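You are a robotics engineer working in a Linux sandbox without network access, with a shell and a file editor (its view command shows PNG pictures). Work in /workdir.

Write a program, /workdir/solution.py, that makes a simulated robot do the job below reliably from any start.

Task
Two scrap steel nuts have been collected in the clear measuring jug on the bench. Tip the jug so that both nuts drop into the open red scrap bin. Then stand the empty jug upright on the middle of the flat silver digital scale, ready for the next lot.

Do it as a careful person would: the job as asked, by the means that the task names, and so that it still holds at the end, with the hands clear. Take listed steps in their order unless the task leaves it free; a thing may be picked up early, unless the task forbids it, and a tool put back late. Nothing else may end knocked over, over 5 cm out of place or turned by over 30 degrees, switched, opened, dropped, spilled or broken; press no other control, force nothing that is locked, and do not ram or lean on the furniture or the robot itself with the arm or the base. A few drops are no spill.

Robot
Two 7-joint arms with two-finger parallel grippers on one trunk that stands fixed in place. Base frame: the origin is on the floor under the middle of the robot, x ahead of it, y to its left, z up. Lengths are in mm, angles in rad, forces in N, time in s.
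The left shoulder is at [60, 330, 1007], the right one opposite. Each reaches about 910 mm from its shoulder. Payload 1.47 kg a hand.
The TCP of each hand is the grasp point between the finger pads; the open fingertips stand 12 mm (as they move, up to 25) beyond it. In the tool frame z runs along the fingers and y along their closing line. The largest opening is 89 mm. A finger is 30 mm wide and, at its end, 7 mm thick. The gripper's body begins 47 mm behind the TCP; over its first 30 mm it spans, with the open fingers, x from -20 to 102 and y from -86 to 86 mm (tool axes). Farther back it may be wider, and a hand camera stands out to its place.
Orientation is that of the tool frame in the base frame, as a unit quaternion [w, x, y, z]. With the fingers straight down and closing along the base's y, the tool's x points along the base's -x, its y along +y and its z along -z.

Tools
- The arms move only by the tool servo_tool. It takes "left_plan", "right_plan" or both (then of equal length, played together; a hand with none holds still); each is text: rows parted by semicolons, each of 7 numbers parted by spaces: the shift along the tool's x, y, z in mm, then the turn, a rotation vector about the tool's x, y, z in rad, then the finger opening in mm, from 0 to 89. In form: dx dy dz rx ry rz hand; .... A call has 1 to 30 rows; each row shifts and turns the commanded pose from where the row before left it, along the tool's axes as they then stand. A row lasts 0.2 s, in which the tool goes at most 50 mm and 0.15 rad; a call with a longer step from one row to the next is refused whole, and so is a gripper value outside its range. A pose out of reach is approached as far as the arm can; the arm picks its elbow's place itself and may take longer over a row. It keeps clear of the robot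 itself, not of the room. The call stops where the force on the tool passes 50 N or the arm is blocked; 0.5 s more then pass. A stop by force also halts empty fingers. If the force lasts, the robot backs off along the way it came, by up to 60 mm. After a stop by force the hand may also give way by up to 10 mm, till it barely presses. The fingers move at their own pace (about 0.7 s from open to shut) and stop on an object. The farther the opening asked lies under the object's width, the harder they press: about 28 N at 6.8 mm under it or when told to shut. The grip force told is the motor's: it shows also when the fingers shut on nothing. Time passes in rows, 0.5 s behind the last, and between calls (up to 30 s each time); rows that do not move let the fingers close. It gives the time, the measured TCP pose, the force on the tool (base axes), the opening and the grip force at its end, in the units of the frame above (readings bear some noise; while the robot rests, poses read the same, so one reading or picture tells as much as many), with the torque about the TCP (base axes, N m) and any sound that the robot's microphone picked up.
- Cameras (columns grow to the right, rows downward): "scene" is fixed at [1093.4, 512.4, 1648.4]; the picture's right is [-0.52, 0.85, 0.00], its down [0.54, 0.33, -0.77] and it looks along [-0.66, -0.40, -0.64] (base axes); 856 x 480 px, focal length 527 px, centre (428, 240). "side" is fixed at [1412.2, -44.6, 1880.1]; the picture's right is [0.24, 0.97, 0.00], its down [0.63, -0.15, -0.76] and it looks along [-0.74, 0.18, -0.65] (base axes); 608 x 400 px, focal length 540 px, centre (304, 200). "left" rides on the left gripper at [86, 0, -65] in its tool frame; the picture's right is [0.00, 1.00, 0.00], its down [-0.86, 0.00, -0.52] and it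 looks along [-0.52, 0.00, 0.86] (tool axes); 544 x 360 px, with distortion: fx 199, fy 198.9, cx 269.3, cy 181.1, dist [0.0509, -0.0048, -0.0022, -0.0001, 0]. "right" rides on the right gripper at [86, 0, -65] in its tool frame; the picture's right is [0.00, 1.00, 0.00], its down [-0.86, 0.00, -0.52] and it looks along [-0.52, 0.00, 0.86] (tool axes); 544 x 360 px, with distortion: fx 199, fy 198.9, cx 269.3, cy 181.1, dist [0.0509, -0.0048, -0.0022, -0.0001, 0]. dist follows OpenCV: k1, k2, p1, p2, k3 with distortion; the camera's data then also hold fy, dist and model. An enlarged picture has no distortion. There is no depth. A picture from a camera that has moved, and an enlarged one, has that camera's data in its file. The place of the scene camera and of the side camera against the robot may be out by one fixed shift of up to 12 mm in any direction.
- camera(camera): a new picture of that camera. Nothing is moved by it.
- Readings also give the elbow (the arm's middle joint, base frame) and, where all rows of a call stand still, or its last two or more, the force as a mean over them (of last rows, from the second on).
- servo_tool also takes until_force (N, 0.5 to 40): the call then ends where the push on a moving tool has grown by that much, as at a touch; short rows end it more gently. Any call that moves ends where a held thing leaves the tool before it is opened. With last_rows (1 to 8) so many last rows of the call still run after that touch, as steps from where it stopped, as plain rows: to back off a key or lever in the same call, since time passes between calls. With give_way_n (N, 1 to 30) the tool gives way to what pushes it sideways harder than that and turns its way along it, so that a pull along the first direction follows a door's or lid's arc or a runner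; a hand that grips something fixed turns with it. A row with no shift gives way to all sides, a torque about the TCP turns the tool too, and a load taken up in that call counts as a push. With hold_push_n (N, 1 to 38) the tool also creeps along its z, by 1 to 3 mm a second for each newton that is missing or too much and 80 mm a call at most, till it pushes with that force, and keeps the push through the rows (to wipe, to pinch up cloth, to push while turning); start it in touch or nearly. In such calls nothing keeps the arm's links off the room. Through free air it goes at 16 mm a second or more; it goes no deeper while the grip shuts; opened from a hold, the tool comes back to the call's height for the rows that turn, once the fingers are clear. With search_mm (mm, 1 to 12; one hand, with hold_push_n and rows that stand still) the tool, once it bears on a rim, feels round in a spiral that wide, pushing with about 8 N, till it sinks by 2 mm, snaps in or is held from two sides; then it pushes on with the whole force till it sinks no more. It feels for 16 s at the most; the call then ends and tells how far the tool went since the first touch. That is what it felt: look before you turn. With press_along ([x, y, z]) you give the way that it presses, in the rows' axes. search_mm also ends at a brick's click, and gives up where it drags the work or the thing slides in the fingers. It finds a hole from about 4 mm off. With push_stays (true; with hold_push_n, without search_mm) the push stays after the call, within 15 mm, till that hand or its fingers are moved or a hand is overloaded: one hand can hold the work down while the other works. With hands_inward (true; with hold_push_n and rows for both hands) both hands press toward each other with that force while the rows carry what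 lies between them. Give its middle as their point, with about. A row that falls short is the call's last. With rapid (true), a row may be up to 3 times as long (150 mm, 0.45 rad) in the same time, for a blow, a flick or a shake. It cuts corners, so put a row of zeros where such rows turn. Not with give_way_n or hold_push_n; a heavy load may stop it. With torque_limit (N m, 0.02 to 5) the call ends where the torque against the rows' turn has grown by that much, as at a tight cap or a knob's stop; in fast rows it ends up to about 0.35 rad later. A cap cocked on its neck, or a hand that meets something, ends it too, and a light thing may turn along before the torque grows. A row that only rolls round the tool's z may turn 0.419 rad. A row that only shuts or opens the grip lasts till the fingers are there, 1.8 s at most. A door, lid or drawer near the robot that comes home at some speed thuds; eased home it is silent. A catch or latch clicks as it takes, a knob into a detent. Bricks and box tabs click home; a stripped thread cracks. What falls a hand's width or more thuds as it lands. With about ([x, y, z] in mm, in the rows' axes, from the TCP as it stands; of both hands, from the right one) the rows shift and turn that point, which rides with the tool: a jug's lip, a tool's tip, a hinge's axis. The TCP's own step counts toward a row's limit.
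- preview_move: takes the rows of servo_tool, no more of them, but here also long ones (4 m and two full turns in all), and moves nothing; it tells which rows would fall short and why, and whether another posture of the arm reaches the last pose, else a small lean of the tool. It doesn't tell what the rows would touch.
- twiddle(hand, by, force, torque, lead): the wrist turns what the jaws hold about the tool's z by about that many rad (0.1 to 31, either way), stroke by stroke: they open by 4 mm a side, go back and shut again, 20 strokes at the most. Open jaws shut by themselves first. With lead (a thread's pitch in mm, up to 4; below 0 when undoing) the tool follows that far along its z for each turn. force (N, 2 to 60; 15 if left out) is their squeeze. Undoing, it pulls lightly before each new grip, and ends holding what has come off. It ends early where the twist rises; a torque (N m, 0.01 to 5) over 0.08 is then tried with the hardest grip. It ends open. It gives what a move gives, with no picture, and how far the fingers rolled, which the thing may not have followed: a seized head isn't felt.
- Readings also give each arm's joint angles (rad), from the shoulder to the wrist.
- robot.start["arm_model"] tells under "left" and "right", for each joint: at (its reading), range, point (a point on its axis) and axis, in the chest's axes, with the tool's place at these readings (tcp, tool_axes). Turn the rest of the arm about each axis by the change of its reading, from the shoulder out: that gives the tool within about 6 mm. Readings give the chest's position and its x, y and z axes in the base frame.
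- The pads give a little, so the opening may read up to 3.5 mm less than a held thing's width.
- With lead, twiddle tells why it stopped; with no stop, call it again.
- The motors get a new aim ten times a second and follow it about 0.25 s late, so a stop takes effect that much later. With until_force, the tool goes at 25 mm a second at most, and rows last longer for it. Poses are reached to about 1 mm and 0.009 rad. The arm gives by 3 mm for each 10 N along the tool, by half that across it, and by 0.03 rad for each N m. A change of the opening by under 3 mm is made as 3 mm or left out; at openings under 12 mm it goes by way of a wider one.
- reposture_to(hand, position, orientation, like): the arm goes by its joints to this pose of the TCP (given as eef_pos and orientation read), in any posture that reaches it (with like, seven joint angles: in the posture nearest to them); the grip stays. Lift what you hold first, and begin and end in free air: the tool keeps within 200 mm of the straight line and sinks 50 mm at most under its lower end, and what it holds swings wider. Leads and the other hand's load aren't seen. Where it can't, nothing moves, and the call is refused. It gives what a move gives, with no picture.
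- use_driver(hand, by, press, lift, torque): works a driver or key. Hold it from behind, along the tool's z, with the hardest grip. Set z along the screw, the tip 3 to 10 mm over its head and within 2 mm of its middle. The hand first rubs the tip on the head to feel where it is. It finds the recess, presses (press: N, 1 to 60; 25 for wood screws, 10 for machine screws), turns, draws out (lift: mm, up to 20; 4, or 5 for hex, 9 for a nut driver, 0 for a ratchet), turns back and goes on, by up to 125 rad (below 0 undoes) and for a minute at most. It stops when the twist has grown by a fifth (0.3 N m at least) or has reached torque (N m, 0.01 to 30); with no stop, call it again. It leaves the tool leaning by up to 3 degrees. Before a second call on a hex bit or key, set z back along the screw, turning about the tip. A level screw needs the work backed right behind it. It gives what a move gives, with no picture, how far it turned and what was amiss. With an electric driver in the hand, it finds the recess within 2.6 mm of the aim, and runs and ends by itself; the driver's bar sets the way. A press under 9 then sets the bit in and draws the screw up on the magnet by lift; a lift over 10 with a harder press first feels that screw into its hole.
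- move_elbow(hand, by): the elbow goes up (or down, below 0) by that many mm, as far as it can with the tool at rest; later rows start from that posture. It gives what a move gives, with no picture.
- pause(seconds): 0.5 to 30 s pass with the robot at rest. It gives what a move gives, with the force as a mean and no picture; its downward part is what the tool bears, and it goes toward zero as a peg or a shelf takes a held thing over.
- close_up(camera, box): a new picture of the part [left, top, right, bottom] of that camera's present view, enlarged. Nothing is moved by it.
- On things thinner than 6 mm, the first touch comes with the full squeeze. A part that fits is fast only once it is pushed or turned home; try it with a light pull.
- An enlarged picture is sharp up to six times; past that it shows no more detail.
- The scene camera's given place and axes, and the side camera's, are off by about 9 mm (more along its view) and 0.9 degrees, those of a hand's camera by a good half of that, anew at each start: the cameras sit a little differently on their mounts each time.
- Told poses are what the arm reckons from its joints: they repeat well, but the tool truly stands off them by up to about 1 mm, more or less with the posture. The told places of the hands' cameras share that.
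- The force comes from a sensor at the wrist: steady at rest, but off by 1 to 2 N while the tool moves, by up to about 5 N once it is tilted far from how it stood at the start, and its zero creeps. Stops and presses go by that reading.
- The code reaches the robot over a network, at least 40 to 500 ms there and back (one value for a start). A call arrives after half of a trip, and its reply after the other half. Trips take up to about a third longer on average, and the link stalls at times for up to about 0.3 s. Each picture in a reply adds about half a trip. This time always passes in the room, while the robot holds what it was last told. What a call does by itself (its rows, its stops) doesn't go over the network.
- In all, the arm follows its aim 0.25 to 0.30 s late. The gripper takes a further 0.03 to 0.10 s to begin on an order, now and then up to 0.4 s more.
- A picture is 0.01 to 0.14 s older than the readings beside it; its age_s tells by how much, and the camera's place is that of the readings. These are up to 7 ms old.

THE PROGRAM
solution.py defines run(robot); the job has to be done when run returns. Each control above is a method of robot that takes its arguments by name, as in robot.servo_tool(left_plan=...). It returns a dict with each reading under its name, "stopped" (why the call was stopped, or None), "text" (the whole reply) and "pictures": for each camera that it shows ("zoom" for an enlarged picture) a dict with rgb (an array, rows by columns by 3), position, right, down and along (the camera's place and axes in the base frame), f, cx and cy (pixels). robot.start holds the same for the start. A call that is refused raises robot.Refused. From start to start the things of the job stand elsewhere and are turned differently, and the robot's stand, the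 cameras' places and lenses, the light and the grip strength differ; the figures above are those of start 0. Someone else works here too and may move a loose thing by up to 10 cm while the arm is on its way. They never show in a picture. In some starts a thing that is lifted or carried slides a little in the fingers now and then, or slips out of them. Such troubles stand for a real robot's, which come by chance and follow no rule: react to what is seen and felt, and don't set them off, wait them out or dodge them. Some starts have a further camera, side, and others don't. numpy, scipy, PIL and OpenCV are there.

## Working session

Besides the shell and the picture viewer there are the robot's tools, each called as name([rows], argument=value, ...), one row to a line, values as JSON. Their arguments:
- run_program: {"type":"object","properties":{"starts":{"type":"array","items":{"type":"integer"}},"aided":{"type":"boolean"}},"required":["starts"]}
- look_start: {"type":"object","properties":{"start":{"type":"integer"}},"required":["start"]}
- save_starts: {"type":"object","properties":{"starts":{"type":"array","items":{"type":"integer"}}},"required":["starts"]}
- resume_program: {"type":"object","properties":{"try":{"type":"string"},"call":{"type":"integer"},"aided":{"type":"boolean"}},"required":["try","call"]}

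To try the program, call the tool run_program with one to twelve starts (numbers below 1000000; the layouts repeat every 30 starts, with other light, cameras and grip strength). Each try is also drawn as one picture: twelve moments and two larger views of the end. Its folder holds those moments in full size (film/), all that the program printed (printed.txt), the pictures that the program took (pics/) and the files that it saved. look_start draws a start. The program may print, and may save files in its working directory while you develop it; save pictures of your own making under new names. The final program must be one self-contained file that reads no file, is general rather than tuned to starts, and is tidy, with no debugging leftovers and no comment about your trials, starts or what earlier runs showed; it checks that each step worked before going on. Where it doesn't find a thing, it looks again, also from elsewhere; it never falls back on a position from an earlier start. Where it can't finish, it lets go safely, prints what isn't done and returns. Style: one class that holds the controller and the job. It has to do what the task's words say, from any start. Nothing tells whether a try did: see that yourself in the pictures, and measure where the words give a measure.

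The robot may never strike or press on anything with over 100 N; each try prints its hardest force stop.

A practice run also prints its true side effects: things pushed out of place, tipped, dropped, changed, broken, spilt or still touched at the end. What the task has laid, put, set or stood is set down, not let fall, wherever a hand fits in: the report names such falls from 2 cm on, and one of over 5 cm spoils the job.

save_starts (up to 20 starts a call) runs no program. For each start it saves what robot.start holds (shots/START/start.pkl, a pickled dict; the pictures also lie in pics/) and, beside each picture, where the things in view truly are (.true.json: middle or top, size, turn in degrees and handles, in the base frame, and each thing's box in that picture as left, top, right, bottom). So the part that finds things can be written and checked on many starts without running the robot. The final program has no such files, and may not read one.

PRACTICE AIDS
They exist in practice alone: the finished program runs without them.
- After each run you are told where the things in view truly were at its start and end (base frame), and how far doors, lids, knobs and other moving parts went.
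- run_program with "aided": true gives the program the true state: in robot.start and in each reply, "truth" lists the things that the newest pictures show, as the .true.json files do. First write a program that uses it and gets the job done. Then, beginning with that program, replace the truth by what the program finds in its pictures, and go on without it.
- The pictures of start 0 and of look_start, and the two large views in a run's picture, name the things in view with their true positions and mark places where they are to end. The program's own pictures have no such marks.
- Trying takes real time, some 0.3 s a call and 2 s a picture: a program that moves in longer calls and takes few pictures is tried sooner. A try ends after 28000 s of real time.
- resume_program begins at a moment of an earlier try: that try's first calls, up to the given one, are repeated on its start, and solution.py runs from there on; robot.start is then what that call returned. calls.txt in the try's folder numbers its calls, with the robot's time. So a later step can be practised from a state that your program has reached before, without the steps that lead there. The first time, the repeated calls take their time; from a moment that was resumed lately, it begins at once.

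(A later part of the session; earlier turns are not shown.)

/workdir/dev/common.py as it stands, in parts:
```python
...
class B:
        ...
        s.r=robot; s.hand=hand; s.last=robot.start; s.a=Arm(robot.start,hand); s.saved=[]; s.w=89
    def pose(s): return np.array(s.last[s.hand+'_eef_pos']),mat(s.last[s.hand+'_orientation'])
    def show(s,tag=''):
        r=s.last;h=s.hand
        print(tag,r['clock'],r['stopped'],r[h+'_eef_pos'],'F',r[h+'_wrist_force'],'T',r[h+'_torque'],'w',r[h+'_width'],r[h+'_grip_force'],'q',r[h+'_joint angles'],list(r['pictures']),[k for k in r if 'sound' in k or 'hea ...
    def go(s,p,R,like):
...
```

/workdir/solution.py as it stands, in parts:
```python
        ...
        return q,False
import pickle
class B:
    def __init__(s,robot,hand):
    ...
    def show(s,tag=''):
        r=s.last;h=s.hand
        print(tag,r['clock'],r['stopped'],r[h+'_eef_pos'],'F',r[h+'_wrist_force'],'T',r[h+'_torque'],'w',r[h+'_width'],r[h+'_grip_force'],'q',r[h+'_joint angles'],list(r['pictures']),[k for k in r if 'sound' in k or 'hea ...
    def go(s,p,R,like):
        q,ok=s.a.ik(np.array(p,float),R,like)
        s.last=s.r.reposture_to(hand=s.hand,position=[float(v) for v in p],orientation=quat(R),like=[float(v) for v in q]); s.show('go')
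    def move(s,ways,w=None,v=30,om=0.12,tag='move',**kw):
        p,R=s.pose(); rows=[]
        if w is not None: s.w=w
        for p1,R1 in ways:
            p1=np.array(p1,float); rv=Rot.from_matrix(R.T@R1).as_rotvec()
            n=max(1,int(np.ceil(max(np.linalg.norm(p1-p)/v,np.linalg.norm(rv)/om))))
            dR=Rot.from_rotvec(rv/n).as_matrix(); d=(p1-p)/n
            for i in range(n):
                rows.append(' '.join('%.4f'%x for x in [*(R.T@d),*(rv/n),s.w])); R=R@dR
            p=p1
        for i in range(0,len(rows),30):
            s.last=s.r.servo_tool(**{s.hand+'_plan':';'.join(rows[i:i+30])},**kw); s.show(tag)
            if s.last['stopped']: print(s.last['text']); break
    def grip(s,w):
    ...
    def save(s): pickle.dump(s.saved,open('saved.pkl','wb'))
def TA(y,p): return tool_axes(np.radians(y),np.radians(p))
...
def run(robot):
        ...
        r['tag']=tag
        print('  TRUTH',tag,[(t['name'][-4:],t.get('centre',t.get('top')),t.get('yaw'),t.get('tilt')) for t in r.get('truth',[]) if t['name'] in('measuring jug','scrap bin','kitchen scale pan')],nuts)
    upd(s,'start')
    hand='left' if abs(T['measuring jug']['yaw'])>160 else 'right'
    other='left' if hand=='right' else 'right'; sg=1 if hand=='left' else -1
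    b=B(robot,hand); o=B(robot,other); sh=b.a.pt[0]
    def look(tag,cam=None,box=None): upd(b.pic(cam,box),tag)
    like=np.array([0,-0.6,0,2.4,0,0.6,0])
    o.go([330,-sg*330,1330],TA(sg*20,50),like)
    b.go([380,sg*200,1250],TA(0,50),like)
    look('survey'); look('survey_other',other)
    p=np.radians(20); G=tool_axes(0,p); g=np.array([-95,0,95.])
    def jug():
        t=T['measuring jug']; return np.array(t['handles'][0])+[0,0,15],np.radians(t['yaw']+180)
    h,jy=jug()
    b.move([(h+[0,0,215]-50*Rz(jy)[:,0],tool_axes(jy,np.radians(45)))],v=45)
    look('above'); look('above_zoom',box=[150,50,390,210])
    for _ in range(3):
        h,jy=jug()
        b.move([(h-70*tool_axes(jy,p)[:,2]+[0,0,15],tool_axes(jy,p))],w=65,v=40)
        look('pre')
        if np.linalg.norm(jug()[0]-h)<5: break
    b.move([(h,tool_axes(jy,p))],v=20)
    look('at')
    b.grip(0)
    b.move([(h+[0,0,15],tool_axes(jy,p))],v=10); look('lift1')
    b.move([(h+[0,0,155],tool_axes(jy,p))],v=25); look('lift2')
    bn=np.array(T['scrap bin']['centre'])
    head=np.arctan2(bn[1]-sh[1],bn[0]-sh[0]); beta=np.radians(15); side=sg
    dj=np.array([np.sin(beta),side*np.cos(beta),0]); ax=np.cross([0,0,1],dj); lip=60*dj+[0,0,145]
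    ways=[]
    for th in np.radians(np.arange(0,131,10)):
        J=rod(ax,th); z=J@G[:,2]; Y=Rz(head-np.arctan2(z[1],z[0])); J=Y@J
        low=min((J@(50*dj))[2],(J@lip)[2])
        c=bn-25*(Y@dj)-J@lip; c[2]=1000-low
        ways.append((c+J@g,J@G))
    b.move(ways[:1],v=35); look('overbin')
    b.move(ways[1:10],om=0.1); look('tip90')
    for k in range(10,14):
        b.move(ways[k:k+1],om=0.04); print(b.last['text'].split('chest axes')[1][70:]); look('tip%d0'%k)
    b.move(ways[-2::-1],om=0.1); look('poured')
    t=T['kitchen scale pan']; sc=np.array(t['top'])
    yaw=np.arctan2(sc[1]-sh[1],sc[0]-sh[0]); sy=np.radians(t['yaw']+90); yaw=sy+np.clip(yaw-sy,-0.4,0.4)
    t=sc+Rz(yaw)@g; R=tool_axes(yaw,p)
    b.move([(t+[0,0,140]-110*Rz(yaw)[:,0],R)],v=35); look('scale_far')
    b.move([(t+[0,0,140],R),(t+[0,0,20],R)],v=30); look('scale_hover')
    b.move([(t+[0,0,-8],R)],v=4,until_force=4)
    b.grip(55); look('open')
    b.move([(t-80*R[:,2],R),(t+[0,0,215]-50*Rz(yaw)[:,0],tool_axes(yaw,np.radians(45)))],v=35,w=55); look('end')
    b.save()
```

View /workdir/dev/v.png

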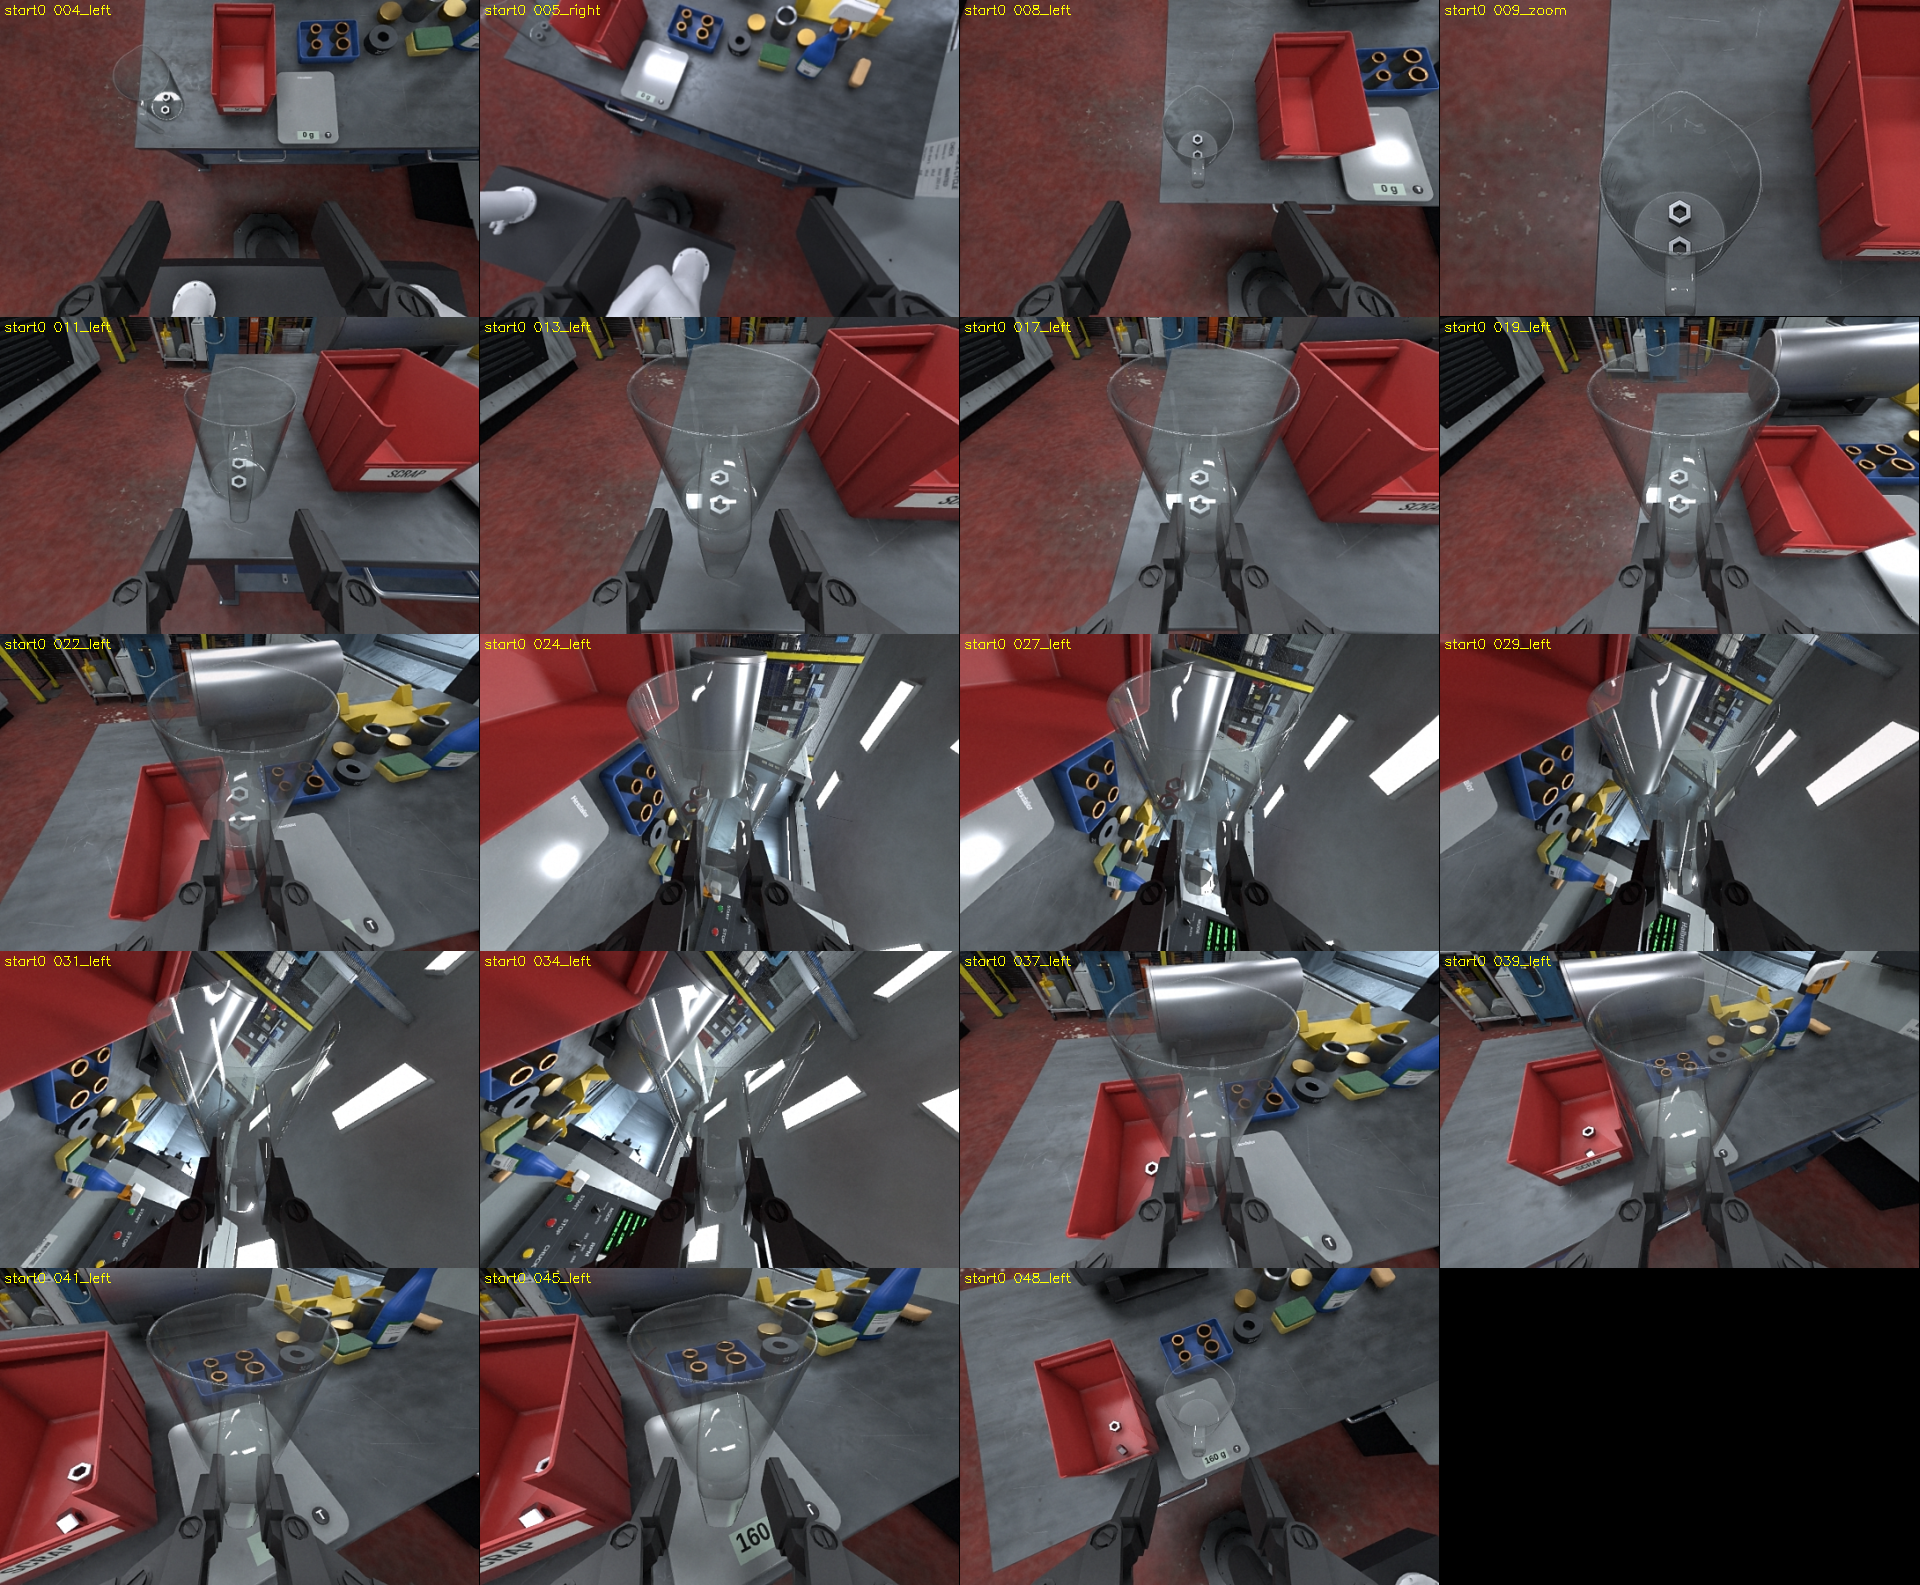

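```bash
cd /workdir; python3 - <<'E'
s=open('solution.py').read()
s=s.replace("import pickle\n","import pickle,builtins\nLOG=open('log.txt','w')\ndef print(*a): builtins.print(*a,file=LOG,flush=True)\n")
s=s.replace("[k for k in r if 'sound' in k or 'heard' in k]","r.get('heard')").replace("print(s.last['text']); break","break")
s=s.replace("o.go([330,-sg*330,1330],TA(sg*20,50),like)","o.go([330,-sg*260,1330],TA(sg*25,35),like)").replace("b.go([380,sg*200,1250],TA(0,50),like)","b.go([400,sg*200,1250],TA(0,38),like)")
s=s.replace("""    b.move(ways[1:10],om=0.1); look('tip90')
    for k in range(10,14):
        b.move(ways[k:k+1],om=0.04); print(b.last['text'].split('chest axes')[1][70:]); look('tip%d0'%k)
""","""    b.move(ways[1:10],om=0.1)
    b.move(ways[10:],om=0.04); look('tip')
""").replace("range(0,131,10)","range(0,121,10)")
s=s.replace("    b.save()\n","    look('end_zoom',box=[150,50,390,210]); b.save()\n")
s=s.replace("look('above_zoom',box=[150,50,390,210])","look('above_zoom',box=[150,70,390,230])")
open('solution.py','w').write(s)
E
cp solution.py dev/aided1.py
```

```text
(no output)
```

run_program(starts=[1,3,5,7,9,13,16,17], aided=true)

```text
start 1: the program ran to its end; ended at 45 s after 33 calls; force stops 0; side effects: none; picture: runs/006_start1/film.png
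truly, at the start (base frame, mm): measuring jug middle [685.0, 353.0, 922.0], turned 180.0 degrees; scrap bin middle [683.0, 157.0, 912.0], turned 93.0 degrees; M16 nut middle [680.0, 353.0, 860.0], turned -90.0 degrees; M16 nut middle [720.0, 353.0, 860.0], turned -90.0 degrees; kitchen scale pan top [708.0, -57.0, 868.0], turned -90.0 degrees
truly, at the end (base frame, mm): measuring jug middle [693.0, -51.0, 940.0], turned 156.0 degrees; scrap bin middle [683.0, 158.0, 912.0], turned 93.0 degrees; M16 nut middle [582.0, 166.0, 866.0], turned -81.0 degrees; M16 nut middle [684.0, 171.0, 860.0], turned 44.0 degrees; kitchen scale pan top [708.0, -57.0, 868.0], turned -90.0 degrees; kitchen scale tare button middle [604.0, -112.0, 869.0], slid to -0.0 (shut 0.0, open 2.0); kitchen scale middle [690.0, -57.0, 859.0], turned -90.0 degrees; small bronze bush middle [870.0, -87.0, 871.0], turned -90.0 degrees
truly, parts that move: left bench drawer slides from 0 (shut) to 400 (open) mm: 0 at the start, 0 to 0 on the way, 0 at the end; kitchen scale tare button slides from 0 (shut) to 2 (open) mm: -0 at the start, -0 to -0 on the way, -0 at the end

start 3: the program ran to its end; ended at 50 s after 33 calls; force stops 0; side effects: none; picture: runs/006_start3/film.png
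truly, at the start (base frame, mm): measuring jug middle [635.0, 421.0, 922.0], turned 180.0 degrees; scrap bin middle [680.0, 265.0, 912.0], turned -89.0 degrees; M16 nut middle [630.0, 421.0, 860.0], turned -90.0 degrees; M16 nut middle [670.0, 421.0, 860.0], turned -90.0 degrees; kitchen scale pan top [658.0, 11.0, 868.0], turned -90.0 degrees
truly, at the end (base frame, mm): measuring jug middle [642.0, 18.0, 940.0], turned 158.0 degrees; scrap bin middle [680.0, 265.0, 912.0], turned -89.0 degrees; M16 nut middle [701.0, 319.0, 866.0], turned 123.0 degrees; M16 nut middle [580.0, 278.0, 866.0], turned -113.0 degrees; kitchen scale pan top [658.0, 11.0, 868.0], turned -90.0 degrees; kitchen scale tare button middle [554.0, -44.0, 869.0], slid to -0.0 (shut 0.0, open 2.0); kitchen scale middle [640.0, 11.0, 859.0], turned -90.0 degrees; small bronze bush middle [820.0, -19.0, 871.0], turned -90.0 degrees
truly, parts that move: left bench drawer slides from 0 (shut) to 400 (open) mm: 0 at the start, 0 to 0 on the way, 0 at the end; kitchen scale tare button slides from 0 (shut) to 2 (open) mm: -0 at the start, -0 to -0 on the way, -0 at the end

start 5: the program ran to its end; ended at 53 s after 33 calls; force stops 0; side effects: none; picture: runs/006_start5/film.png
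truly, at the start (base frame, mm): measuring jug middle [635.0, 173.0, 922.0], turned 180.0 degrees; scrap bin middle [722.0, -13.0, 912.0], turned 74.0 degrees; M16 nut middle [630.0, 173.0, 860.0], turned -90.0 degrees; M16 nut middle [670.0, 173.0, 860.0], turned -90.0 degrees; kitchen scale pan top [658.0, -237.0, 868.0], turned -90.0 degrees; kitchen scale tare button middle [554.0, -292.0, 869.0], slid to -0.0 (shut 0.0, open 2.0)
truly, at the end (base frame, mm): measuring jug middle [645.0, -228.0, 940.0], turned 159.0 degrees; scrap bin middle [722.0, -14.0, 912.0], turned 74.0 degrees; M16 nut middle [783.0, -58.0, 866.0], turned 58.0 degrees; M16 nut middle [649.0, 2.0, 860.0], turned 27.0 degrees; kitchen scale pan top [658.0, -237.0, 868.0], turned -90.0 degrees; kitchen scale tare button middle [554.0, -292.0, 869.0], slid to -0.0 (shut 0.0, open 2.0); kitchen scale middle [640.0, -237.0, 859.0], turned -90.0 degrees; small bronze bush middle [820.0, -267.0, 871.0], turned -90.0 degrees
truly, parts that move: kitchen scale tare button slides from 0 (shut) to 2 (open) mm: -0 at the start, -0 to -0 on the way, -0 at the end; left bench drawer slides from 0 (shut) to 400 (open) mm: 0 at the start, 0 to 0 on the way, 0 at the end; right bench drawer slides from 0 (shut) to 400 (open) mm: 0 at the start, 0 to 0 on the way, 0 at the end

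start 7: the program ran to its end; ended at 49 s after 33 calls; force stops 0; side effects: none; picture: runs/006_start7/film.png
truly, at the start (base frame, mm): measuring jug middle [635.0, 456.0, 922.0], turned 180.0 degrees; scrap bin middle [663.0, 246.0, 912.0], turned -95.0 degrees; M16 nut middle [630.0, 456.0, 860.0], turned -90.0 degrees; M16 nut middle [670.0, 456.0, 860.0], turned -90.0 degrees; kitchen scale pan top [658.0, 46.0, 868.0], turned -90.0 degrees; kitchen scale tare button middle [554.0, -9.0, 869.0], slid to -0.0 (shut 0.0, open 2.0)
truly, at the end (base frame, mm): measuring jug middle [649.0, 58.0, 940.0], turned 162.0 degrees; scrap bin middle [663.0, 246.0, 912.0], turned -95.0 degrees; M16 nut middle [591.0, 309.0, 866.0], turned 4.0 degrees; M16 nut middle [661.0, 296.0, 860.0], turned 115.0 degrees; kitchen scale pan top [658.0, 46.0, 868.0], turned -90.0 degrees; kitchen scale tare button middle [554.0, -9.0, 869.0], slid to -0.0 (shut 0.0, open 2.0); kitchen scale middle [640.0, 46.0, 859.0], turned -90.0 degrees; small bronze bush middle [820.0, 16.0, 871.0], turned -90.0 degrees
truly, parts that move: kitchen scale tare button slides from 0 (shut) to 2 (open) mm: -0 at the start, -0 to -0 on the way, -0 at the end; left bench drawer slides from 0 (shut) to 400 (open) mm: 0 at the start, 0 to 0 on the way, 0 at the end

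start 9: the program ran to its end; ended at 51 s after 33 calls; force stops 0; side effects: none; picture: runs/006_start9/film.png
truly, at the start (base frame, mm): measuring jug middle [635.0, 288.0, 922.0], turned 180.0 degrees; scrap bin middle [636.0, 90.0, 912.0], turned 72.0 degrees; M16 nut middle [630.0, 288.0, 860.0], turned -90.0 degrees; M16 nut middle [670.0, 288.0, 860.0], turned -90.0 degrees; kitchen scale pan top [658.0, -122.0, 868.0], turned -90.0 degrees
truly, at the end (base frame, mm): measuring jug middle [646.0, -111.0, 940.0], turned 160.0 degrees; scrap bin middle [636.0, 91.0, 912.0], turned 72.0 degrees; M16 nut middle [614.0, 93.0, 860.0], turned 96.0 degrees; M16 nut middle [678.0, 127.0, 866.0], turned 2.0 degrees; kitchen scale pan top [658.0, -122.0, 868.0], turned -90.0 degrees; kitchen scale tare button middle [554.0, -177.0, 869.0], slid to -0.0 (shut 0.0, open 2.0); kitchen scale middle [640.0, -122.0, 859.0], turned -90.0 degrees; small bronze bush middle [820.0, -152.0, 871.0], turned -90.0 degrees
truly, parts that move: left bench drawer slides from 0 (shut) to 400 (open) mm: 0 at the start, 0 to 0 on the way, 0 at the end; kitchen scale tare button slides from 0 (shut) to 2 (open) mm: -0 at the start, -0 to -0 on the way, -0 at the end

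start 13: the program ran to its end; ended at 46 s after 33 calls; force stops 0; side effects: none; picture: runs/006_start13/film.png
truly, at the start (base frame, mm): measuring jug middle [635.0, 349.0, 922.0], turned 180.0 degrees; scrap bin middle [605.0, 149.0, 912.0], turned 91.0 degrees; M16 nut middle [630.0, 349.0, 860.0], turned -90.0 degrees; M16 nut middle [670.0, 349.0, 860.0], turned -90.0 degrees; kitchen scale pan top [658.0, -61.0, 868.0], turned -90.0 degrees
truly, at the end (base frame, mm): measuring jug middle [646.0, -56.0, 940.0], turned 157.0 degrees; scrap bin middle [605.0, 149.0, 912.0], turned 91.0 degrees; M16 nut middle [555.0, 198.0, 860.0], turned 160.0 degrees; M16 nut middle [613.0, 206.0, 860.0], turned 67.0 degrees; kitchen scale pan top [658.0, -61.0, 868.0], turned -90.0 degrees; kitchen scale tare button middle [554.0, -116.0, 869.0], slid to -0.0 (shut 0.0, open 2.0); kitchen scale middle [640.0, -61.0, 859.0], turned -90.0 degrees; small bronze bush middle [820.0, -91.0, 871.0], turned -90.0 degrees
truly, parts that move: left bench drawer slides from 0 (shut) to 400 (open) mm: 0 at the start, 0 to 0 on the way, 0 at the end; kitchen scale tare button slides from 0 (shut) to 2 (open) mm: -0 at the start, -0 to -0 on the way, -0 at the end

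start 16: the program ran to its end; ended at 63 s after 33 calls; force stops 0; side effects: none; picture: runs/006_start16/film.png
truly, at the start (base frame, mm): measuring jug middle [685.0, 239.0, 922.0], turned 180.0 degrees; scrap bin middle [812.0, 50.0, 912.0], turned -113.0 degrees; M16 nut middle [680.0, 239.0, 860.0], turned -90.0 degrees; M16 nut middle [720.0, 239.0, 860.0], turned -90.0 degrees; kitchen scale pan top [708.0, -171.0, 868.0], turned -90.0 degrees; kitchen scale tare button middle [604.0, -226.0, 869.0], slid to -0.0 (shut 0.0, open 2.0)
truly, at the end (base frame, mm): measuring jug middle [696.0, -165.0, 940.0], turned 158.0 degrees; scrap bin middle [811.0, 51.0, 912.0], turned -113.0 degrees; M16 nut middle [739.0, 107.0, 860.0], turned -48.0 degrees; M16 nut middle [734.0, 39.0, 860.0], turned -131.0 degrees; kitchen scale pan top [708.0, -171.0, 868.0], turned -90.0 degrees; kitchen scale tare button middle [604.0, -226.0, 869.0], slid to -0.0 (shut 0.0, open 2.0); kitchen scale middle [690.0, -171.0, 859.0], turned -90.0 degrees; small bronze bush middle [870.0, -201.0, 871.0], turned -90.0 degrees
truly, parts that move: kitchen scale tare button slides from 0 (shut) to 2 (open) mm: -0 at the start, -0 to -0 on the way, -0 at the end; left bench drawer slides from 0 (shut) to 400 (open) mm: 0 at the start, 0 to 0 on the way, 0 at the end

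start 17: the program ran to its end; ended at 48 s after 33 calls; force stops 0; side effects: none; picture: runs/006_start17/film.png
truly, at the start (base frame, mm): measuring jug middle [727.0, 200.0, 922.0], turned 180.0 degrees; scrap bin middle [685.0, 7.0, 912.0], turned -112.0 degrees; M16 nut middle [722.0, 200.0, 860.0], turned -90.0 degrees; M16 nut middle [762.0, 200.0, 860.0], turned -90.0 degrees; kitchen scale pan top [750.0, -210.0, 868.0], turned -90.0 degrees
truly, at the end (base frame, mm): measuring jug middle [738.0, -205.0, 940.0], turned 157.0 degrees; scrap bin middle [685.0, 8.0, 912.0], turned -113.0 degrees; M16 nut middle [602.0, -10.0, 860.0], turned 116.0 degrees; M16 nut middle [732.0, -7.0, 860.0], turned -168.0 degrees; kitchen scale pan top [750.0, -210.0, 868.0], turned -90.0 degrees; kitchen scale tare button middle [646.0, -265.0, 869.0], slid to -0.0 (shut 0.0, open 2.0); kitchen scale middle [732.0, -210.0, 859.0], turned -90.0 degrees; small bronze bush middle [912.0, -240.0, 871.0], turned -90.0 degrees
truly, parts that move: left bench drawer slides from 0 (shut) to 400 (open) mm: 0 at the start, 0 to 0 on the way, 0 at the end; kitchen scale tare button slides from 0 (shut) to 2 (open) mm: -0 at the start, -0 to -0 on the way, -0 at the end
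```

```bash
cd /workdir; cat > dev/trouble.py <<'E'
import pickle,sys,glob,numpy as np
sys.path.insert(0,'/workdir/dev')
from kin import *
for run in sys.argv[1:]:
    L=pickle.load(open(run+'/saved.pkl','rb')); hand=list(L[0]['pictures'])[0]; out=[]; prev={}
    for r in L:
        T={t['name']:t for t in r.get('truth',[])}
        for n in ('scrap bin','kitchen scale pan','measuring jug'):
            if n in T:
                c=np.array(T[n].get('centre',T[n].get('top')))
                if n in prev and np.linalg.norm(c-prev[n])>4 and (n!='measuring jug' or r['tag'] in('survey','survey_other','above','above_zoom','pre','at')): out.append(f"MOVED {n} at {r['tag']} by {c-prev[n]} yaw {T[n]['yaw']}")
                prev[n]=c
        if 'measuring jug' in T and r['tag'] in('lift1','lift2','overbin','poured','scale_far','scale_hover'):
            t=T['measuring jug']; p=np.array(r[hand+'_eef_pos']); d=np.array(t['centre'])-p
            out.append(f"{r['tag'][:7]}:{np.hypot(*d[:2]):.0f},{d[2]:.0f},t{t['tilt']},w{r[hand+'_width']}")
    print(run,r[hand+'_grip_force'],' '.join(out)); 
    for l in open(run+'/log.txt'):
        if l.startswith(('move','grip')) and (' None [' not in l[:20] and 'as was asked' not in l or not l.strip().endswith('None')): print('     ',l[:l.find(' [')][:200],l[l.rfind(']')+1:].strip())
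E
python3 dev/trouble.py runs/006*; grep -h '^grip' runs/006*/log.txt | grep -o 'w 2.* q' | tr '\n' ' '
```

```text
w 21.6 27.3 q w 21.6 27.9 q w 21.6 27.8 q w 21.5 27.7 q w 21.6 27.9 q w 21.6 27.5 q w 21.6 28.1 q w 21.6 25.4 q Traceback (most recent call last):
  File "/workdir/dev/trouble.py", line 14, in <module>
    t=T['measuring jug']; p=np.array(r[hand+'_eef_pos']); d=np.array(t['centre'])-p
                                     ~^^^^^^^^^^^^^^^^^
KeyError: 'left_eef_pos'
```

run_program(starts=[42,44,48,50,51,52,54,55,56,58,59,66], aided=true)

```text
start 42: the program ran to its end; ended at 49 s after 33 calls; force stops 0; side effects: none; picture: runs/007_start42/film.png
truly, at the start (base frame, mm): measuring jug middle [635.0, 193.0, 922.0], turned 180.0 degrees; scrap bin middle [674.0, -4.0, 912.0], turned -103.0 degrees; M16 nut middle [630.0, 193.0, 860.0], turned -90.0 degrees; M16 nut middle [670.0, 193.0, 860.0], turned -90.0 degrees; kitchen scale pan top [658.0, -217.0, 868.0], turned -90.0 degrees; kitchen scale tare button middle [554.0, -272.0, 869.0], slid to -0.0 (shut 0.0, open 2.0)
truly, at the end (base frame, mm): measuring jug middle [642.0, -209.0, 940.0], turned 158.0 degrees; scrap bin middle [674.0, -4.0, 912.0], turned -103.0 degrees; M16 nut middle [697.0, 49.0, 860.0], turned 116.0 degrees; M16 nut middle [642.0, 0.0, 860.0], turned -121.0 degrees; kitchen scale pan top [658.0, -217.0, 868.0], turned -90.0 degrees; kitchen scale tare button middle [554.0, -272.0, 869.0], slid to -0.0 (shut 0.0, open 2.0); kitchen scale middle [640.0, -217.0, 859.0], turned -90.0 degrees; small bronze bush middle [820.0, -247.0, 871.0], turned -90.0 degrees
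truly, parts that move: kitchen scale tare button slides from 0 (shut) to 2 (open) mm: -0 at the start, -0 to -0 on the way, -0 at the end; left bench drawer slides from 0 (shut) to 400 (open) mm: 0 at the start, 0 to 0 on the way, 0 at the end

start 44: the program ran to its end; ended at 55 s after 33 calls; force stops 0; side effects: none; picture: runs/007_start44/film.png
truly, at the start (base frame, mm): measuring jug middle [685.0, 254.0, 922.0], turned 180.0 degrees; scrap bin middle [711.0, 68.0, 912.0], turned 105.0 degrees; M16 nut middle [680.0, 254.0, 860.0], turned -90.0 degrees; M16 nut middle [720.0, 254.0, 860.0], turned -90.0 degrees; kitchen scale pan top [708.0, -156.0, 868.0], turned -90.0 degrees; kitchen scale tare button middle [604.0, -211.0, 869.0], slid to -0.0 (shut 0.0, open 2.0)
truly, at the end (base frame, mm): measuring jug middle [700.0, -145.0, 940.0], turned 161.0 degrees; scrap bin middle [711.0, 69.0, 912.0], turned 105.0 degrees; M16 nut middle [670.0, 40.0, 860.0], turned -129.0 degrees; M16 nut middle [720.0, 57.0, 860.0], turned -56.0 degrees; kitchen scale pan top [708.0, -156.0, 868.0], turned -90.0 degrees; kitchen scale tare button middle [604.0, -211.0, 869.0], slid to -0.0 (shut 0.0, open 2.0); kitchen scale middle [690.0, -156.0, 859.0], turned -90.0 degrees; small bronze bush middle [870.0, -186.0, 871.0], turned -90.0 degrees
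truly, parts that move: kitchen scale tare button slides from 0 (shut) to 2 (open) mm: -0 at the start, -0 to -0 on the way, -0 at the end; left bench drawer slides from 0 (shut) to 400 (open) mm: 0 at the start, 0 to 0 on the way, 0 at the end

start 48: the program ran to its end; ended at 57 s after 33 calls; force stops 0; side effects: none; picture: runs/007_start48/film.png
truly, at the start (base frame, mm): measuring jug middle [635.0, 338.0, 922.0], turned 180.0 degrees; scrap bin middle [753.0, 155.0, 912.0], turned -89.0 degrees; M16 nut middle [630.0, 338.0, 860.0], turned -90.0 degrees; M16 nut middle [670.0, 338.0, 860.0], turned -90.0 degrees; kitchen scale pan top [658.0, -72.0, 868.0], turned -90.0 degrees
truly, at the end (base frame, mm): measuring jug middle [646.0, -67.0, 940.0], turned 157.0 degrees; scrap bin middle [753.0, 156.0, 912.0], turned -89.0 degrees; M16 nut middle [746.0, 212.0, 860.0], turned 55.0 degrees; M16 nut middle [767.0, 109.0, 866.0], turned 90.0 degrees; kitchen scale pan top [658.0, -72.0, 868.0], turned -90.0 degrees; kitchen scale tare button middle [554.0, -127.0, 869.0], slid to -0.0 (shut 0.0, open 2.0); kitchen scale middle [640.0, -72.0, 859.0], turned -90.0 degrees; small bronze bush middle [820.0, -102.0, 871.0], turned -90.0 degrees
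truly, parts that move: left bench drawer slides from 0 (shut) to 400 (open) mm: 0 at the start, 0 to 0 on the way, 0 at the end; kitchen scale tare button slides from 0 (shut) to 2 (open) mm: -0 at the start, -0 to -0 on the way, -0 at the end

start 50: the program ran to its end; ended at 51 s after 33 calls; force stops 0; side effects: none; picture: runs/007_start50/film.png
truly, at the start (base frame, mm): measuring jug middle [635.0, 199.0, 922.0], turned 180.0 degrees; scrap bin middle [700.0, -11.0, 912.0], turned -90.0 degrees; M16 nut middle [630.0, 199.0, 860.0], turned -90.0 degrees; M16 nut middle [670.0, 199.0, 860.0], turned -90.0 degrees; kitchen scale pan top [658.0, -211.0, 868.0], turned -90.0 degrees
truly, at the end (base frame, mm): measuring jug middle [644.0, -204.0, 940.0], turned 158.0 degrees; scrap bin middle [700.0, -11.0, 912.0], turned -90.0 degrees; M16 nut middle [701.0, 40.0, 866.0], turned -171.0 degrees; M16 nut middle [738.0, -2.0, 860.0], turned 82.0 degrees; kitchen scale pan top [658.0, -211.0, 868.0], turned -90.0 degrees; kitchen scale tare button middle [554.0, -266.0, 869.0], slid to -0.0 (shut 0.0, open 2.0); kitchen scale middle [640.0, -211.0, 859.0], turned -90.0 degrees; small bronze bush middle [820.0, -241.0, 871.0], turned -90.0 degrees
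truly, parts that move: left bench drawer slides from 0 (shut) to 400 (open) mm: 0 at the start, 0 to 0 on the way, 0 at the end; kitchen scale tare button slides from 0 (shut) to 2 (open) mm: -0 at the start, -0 to -0 on the way, -0 at the end; right bench drawer slides from 0 (shut) to 400 (open) mm: 0 at the start, 0 to 0 on the way, 0 at the end

start 51: the program ran to its end; ended at 49 s after 33 calls; force stops 0; side effects: none; picture: runs/007_start51/film.png
truly, at the start (base frame, mm): measuring jug middle [685.0, 422.0, 922.0], turned 180.0 degrees; scrap bin middle [722.0, 254.0, 912.0], turned -101.0 degrees; M16 nut middle [680.0, 422.0, 860.0], turned -90.0 degrees; M16 nut middle [720.0, 422.0, 860.0], turned -90.0 degrees; kitchen scale pan top [708.0, 12.0, 868.0], turned -90.0 degrees
truly, at the end (base frame, mm): measuring jug middle [695.0, 16.0, 940.0], turned 157.0 degrees; scrap bin middle [722.0, 255.0, 912.0], turned -101.0 degrees; M16 nut middle [654.0, 280.0, 860.0], turned -116.0 degrees; M16 nut middle [810.0, 281.0, 866.0], turned 5.0 degrees; kitchen scale pan top [708.0, 12.0, 868.0], turned -90.0 degrees; kitchen scale tare button middle [604.0, -43.0, 869.0], slid to -0.0 (shut 0.0, open 2.0); kitchen scale middle [690.0, 12.0, 859.0], turned -90.0 degrees; small bronze bush middle [870.0, -18.0, 871.0], turned -90.0 degrees
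truly, parts that move: left bench drawer slides from 0 (shut) to 400 (open) mm: 0 at the start, 0 to 0 on the way, 0 at the end; kitchen scale tare button slides from 0 (shut) to 2 (open) mm: -0 at the start, -0 to -0 on the way, -0 at the end

start 52: the program ran to its end; ended at 52 s after 33 calls; force stops 0; side effects: none; picture: runs/007_start52/film.png
truly, at the start (base frame, mm): measuring jug middle [635.0, 357.0, 922.0], turned 180.0 degrees; scrap bin middle [694.0, 188.0, 912.0], turned 83.0 degrees; M16 nut middle [630.0, 357.0, 860.0], turned -90.0 degrees; M16 nut middle [670.0, 357.0, 860.0], turned -90.0 degrees; kitchen scale pan top [658.0, -53.0, 868.0], turned -90.0 degrees; kitchen scale tare button middle [554.0, -108.0, 869.0], slid to -0.0 (shut 0.0, open 2.0); kitchen scale middle [640.0, -53.0, 859.0], turned -90.0 degrees
truly, at the end (base frame, mm): measuring jug middle [636.0, -44.0, 940.0], turned 155.0 degrees; scrap bin middle [694.0, 189.0, 912.0], turned 83.0 degrees; M16 nut middle [650.0, 241.0, 860.0], turned -31.0 degrees; M16 nut middle [651.0, 236.0, 873.0], turned -166.0 degrees; kitchen scale pan top [658.0, -53.0, 868.0], turned -90.0 degrees; kitchen scale tare button middle [554.0, -108.0, 869.0], slid to -0.0 (shut 0.0, open 2.0); kitchen scale middle [640.0, -53.0, 859.0], turned -90.0 degrees; small bronze bush middle [820.0, -83.0, 871.0], turned -90.0 degrees
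truly, parts that move: kitchen scale tare button slides from 0 (shut) to 2 (open) mm: -0 at the start, -0 to -0 on the way, -0 at the end; left bench drawer slides from 0 (shut) to 400 (open) mm: 0 at the start, 0 to 0 on the way, 0 at the end

start 54: the program ran to its end; ended at 56 s after 33 calls; force stops 0; side effects: none; picture: runs/007_start54/film.png
truly, at the start (base frame, mm): measuring jug middle [724.0, 250.0, 922.0], turned 180.0 degrees; scrap bin middle [675.0, 76.0, 912.0], turned 104.0 degrees; M16 nut middle [719.0, 250.0, 860.0], turned -90.0 degrees; M16 nut middle [759.0, 250.0, 860.0], turned -90.0 degrees; kitchen scale pan top [747.0, -160.0, 868.0], turned -90.0 degrees
truly, at the end (base frame, mm): measuring jug middle [736.0, -151.0, 940.0], turned 159.0 degrees; scrap bin middle [675.0, 76.0, 912.0], turned 104.0 degrees; M16 nut middle [727.0, 153.0, 866.0], turned -163.0 degrees; M16 nut middle [761.0, 107.0, 860.0], turned 0.0 degrees; kitchen scale pan top [747.0, -160.0, 868.0], turned -90.0 degrees; kitchen scale tare button middle [643.0, -215.0, 869.0], slid to -0.0 (shut 0.0, open 2.0); kitchen scale middle [729.0, -160.0, 859.0], turned -90.0 degrees; small bronze bush middle [909.0, -190.0, 871.0], turned -90.0 degrees
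truly, parts that move: left bench drawer slides from 0 (shut) to 400 (open) mm: 0 at the start, 0 to 0 on the way, 0 at the end; kitchen scale tare button slides from 0 (shut) to 2 (open) mm: -0 at the start, -0 to -0 on the way, -0 at the end

start 55: the program ran to its end; ended at 47 s after 33 calls; force stops 0; side effects: none; picture: runs/007_start55/film.png
truly, at the start (base frame, mm): measuring jug middle [635.0, 292.0, 922.0], turned 180.0 degrees; scrap bin middle [627.0, 110.0, 912.0], turned 77.0 degrees; M16 nut middle [630.0, 292.0, 860.0], turned -90.0 degrees; M16 nut middle [670.0, 292.0, 860.0], turned -90.0 degrees; kitchen scale pan top [658.0, -118.0, 868.0], turned -90.0 degrees; kitchen scale tare button middle [554.0, -173.0, 869.0], slid to -0.0 (shut 0.0, open 2.0); kitchen scale middle [640.0, -118.0, 859.0], turned -90.0 degrees
truly, at the end (base frame, mm): measuring jug middle [645.0, -113.0, 940.0], turned 157.0 degrees; scrap bin middle [627.0, 110.0, 912.0], turned 77.0 degrees; M16 nut middle [620.0, 150.0, 860.0], turned -13.0 degrees; M16 nut middle [557.0, 106.0, 866.0], turned -171.0 degrees; kitchen scale pan top [658.0, -118.0, 868.0], turned -90.0 degrees; kitchen scale tare button middle [554.0, -173.0, 869.0], slid to -0.0 (shut 0.0, open 2.0); kitchen scale middle [640.0, -118.0, 859.0], turned -90.0 degrees; small bronze bush middle [820.0, -148.0, 871.0], turned -90.0 degrees
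truly, parts that move: kitchen scale tare button slides from 0 (shut) to 2 (open) mm: -0 at the start, -0 to -0 on the way, -0 at the end; left bench drawer slides from 0 (shut) to 400 (open) mm: 0 at the start, 0 to 0 on the way, 0 at the end

start 56: the program ran to its end; ended at 54 s after 33 calls; force stops 0; side effects: none; picture: runs/007_start56/film.png
truly, at the start (base frame, mm): measuring jug middle [635.0, 199.0, 922.0], turned 180.0 degrees; scrap bin middle [721.0, -26.0, 912.0], turned 96.0 degrees; M16 nut middle [630.0, 199.0, 860.0], turned -90.0 degrees; M16 nut middle [670.0, 199.0, 860.0], turned -90.0 degrees; kitchen scale pan top [658.0, -211.0, 868.0], turned -90.0 degrees; kitchen scale tare button middle [554.0, -266.0, 869.0], slid to -0.0 (shut 0.0, open 2.0)
truly, at the end (base frame, mm): measuring jug middle [640.0, -200.0, 940.0], turned 158.0 degrees; scrap bin middle [721.0, -25.0, 912.0], turned 96.0 degrees; M16 nut middle [629.0, 18.0, 866.0], turned -12.0 degrees; M16 nut middle [759.0, 21.0, 860.0], turned 41.0 degrees; kitchen scale pan top [658.0, -211.0, 868.0], turned -90.0 degrees; kitchen scale tare button middle [554.0, -266.0, 869.0], slid to -0.0 (shut 0.0, open 2.0); kitchen scale middle [640.0, -211.0, 859.0], turned -90.0 degrees; small bronze bush middle [820.0, -241.0, 871.0], turned -90.0 degrees
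truly, parts that move: kitchen scale tare button slides from 0 (shut) to 2 (open) mm: -0 at the start, -0 to -0 on the way, -0 at the end; left bench drawer slides from 0 (shut) to 400 (open) mm: 0 at the start, 0 to 0 on the way, 0 at the end; right bench drawer slides from 0 (shut) to 400 (open) mm: 0 at the start, 0 to 0 on the way, 0 at the end

start 58: the program ran to its end; ended at 47 s after 33 calls; force stops 0; side effects: none; picture: runs/007_start58/film.png
truly, at the start (base frame, mm): measuring jug middle [635.0, 453.0, 922.0], turned 180.0 degrees; scrap bin middle [615.0, 260.0, 912.0], turned 88.0 degrees; M16 nut middle [630.0, 453.0, 860.0], turned -90.0 degrees; M16 nut middle [670.0, 453.0, 860.0], turned -90.0 degrees; kitchen scale pan top [658.0, 43.0, 868.0], turned -90.0 degrees; kitchen scale tare button middle [554.0, -12.0, 869.0], slid to -0.0 (shut 0.0, open 2.0)
truly, at the end (base frame, mm): measuring jug middle [644.0, 49.0, 940.0], turned 158.0 degrees; scrap bin middle [614.0, 260.0, 912.0], turned 88.0 degrees; M16 nut middle [716.0, 309.0, 866.0], turned -105.0 degrees; M16 nut middle [576.0, 318.0, 860.0], turned -63.0 degrees; kitchen scale pan top [658.0, 43.0, 868.0], turned -90.0 degrees; kitchen scale tare button middle [554.0, -12.0, 869.0], slid to -0.0 (shut 0.0, open 2.0); kitchen scale middle [640.0, 43.0, 859.0], turned -90.0 degrees; small bronze bush middle [820.0, 13.0, 871.0], turned -90.0 degrees
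truly, parts that move: kitchen scale tare button slides from 0 (shut) to 2 (open) mm: -0 at the start, -0 to -0 on the way, -0 at the end; left bench drawer slides from 0 (shut) to 400 (open) mm: 0 at the start, 0 to 0 on the way, 0 at the end

start 59: the program ran to its end; ended at 63 s after 33 calls; force stops 0; side effects: none; picture: runs/007_start59/film.png
truly, at the start (base frame, mm): measuring jug middle [635.0, 334.0, 922.0], turned 180.0 degrees; scrap bin middle [768.0, 133.0, 912.0], turned 108.0 degrees; M16 nut middle [630.0, 334.0, 860.0], turned -90.0 degrees; M16 nut middle [670.0, 334.0, 860.0], turned -90.0 degrees; kitchen scale pan top [658.0, -76.0, 868.0], turned -90.0 degrees; kitchen scale tare button middle [554.0, -131.0, 869.0], slid to -0.0 (shut 0.0, open 2.0)
truly, at the end (base frame, mm): measuring jug middle [644.0, -71.0, 940.0], turned 157.0 degrees; scrap bin middle [767.0, 135.0, 912.0], turned 108.0 degrees; M16 nut middle [758.0, 190.0, 860.0], turned 61.0 degrees; M16 nut middle [691.0, 84.0, 860.0], turned -31.0 degrees; kitchen scale pan top [658.0, -76.0, 868.0], turned -90.0 degrees; kitchen scale tare button middle [554.0, -131.0, 869.0], slid to -0.0 (shut 0.0, open 2.0); kitchen scale middle [640.0, -76.0, 859.0], turned -90.0 degrees; small bronze bush middle [820.0, -106.0, 871.0], turned -90.0 degrees
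truly, parts that move: kitchen scale tare button slides from 0 (shut) to 2 (open) mm: -0 at the start, -0 to -0 on the way, -0 at the end; left bench drawer slides from 0 (shut) to 400 (open) mm: 0 at the start, 0 to 0 on the way, 0 at the end

start 66: the program ran to its end; ended at 49 s after 33 calls; force stops 0; side effects: none; picture: runs/007_start66/film.png
truly, at the start (base frame, mm): measuring jug middle [487.0, 129.0, 922.0], turned -135.0 degrees; scrap bin middle [704.0, 99.0, 912.0], turned -49.0 degrees; M16 nut middle [483.0, 125.0, 860.0], turned -45.0 degrees; M16 nut middle [511.0, 154.0, 860.0], turned -45.0 degrees; kitchen scale pan top [793.0, -145.0, 868.0], turned -45.0 degrees
truly, at the end (base frame, mm): measuring jug middle [782.0, -151.0, 940.0], turned -159.0 degrees; scrap bin middle [705.0, 99.0, 912.0], turned -48.0 degrees; M16 nut middle [623.0, 55.0, 860.0], turned 97.0 degrees; M16 nut middle [711.0, 171.0, 866.0], turned -129.0 degrees; kitchen scale pan top [793.0, -145.0, 868.0], turned -45.0 degrees; kitchen scale tare button middle [758.0, -257.0, 869.0], slid to -0.0 (shut 0.0, open 2.0); kitchen scale middle [780.0, -157.0, 859.0], turned -45.0 degrees; small bronze bush middle [928.0, -51.0, 871.0], turned -45.0 degrees
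truly, parts that move: left bench drawer slides from 0 (shut) to 400 (open) mm: 0 at the start, 0 to 0 on the way, 0 at the end; kitchen scale tare button slides from 0 (shut) to 2 (open) mm: -0 at the start, -0 to -0 on the way, -0 at the end
```

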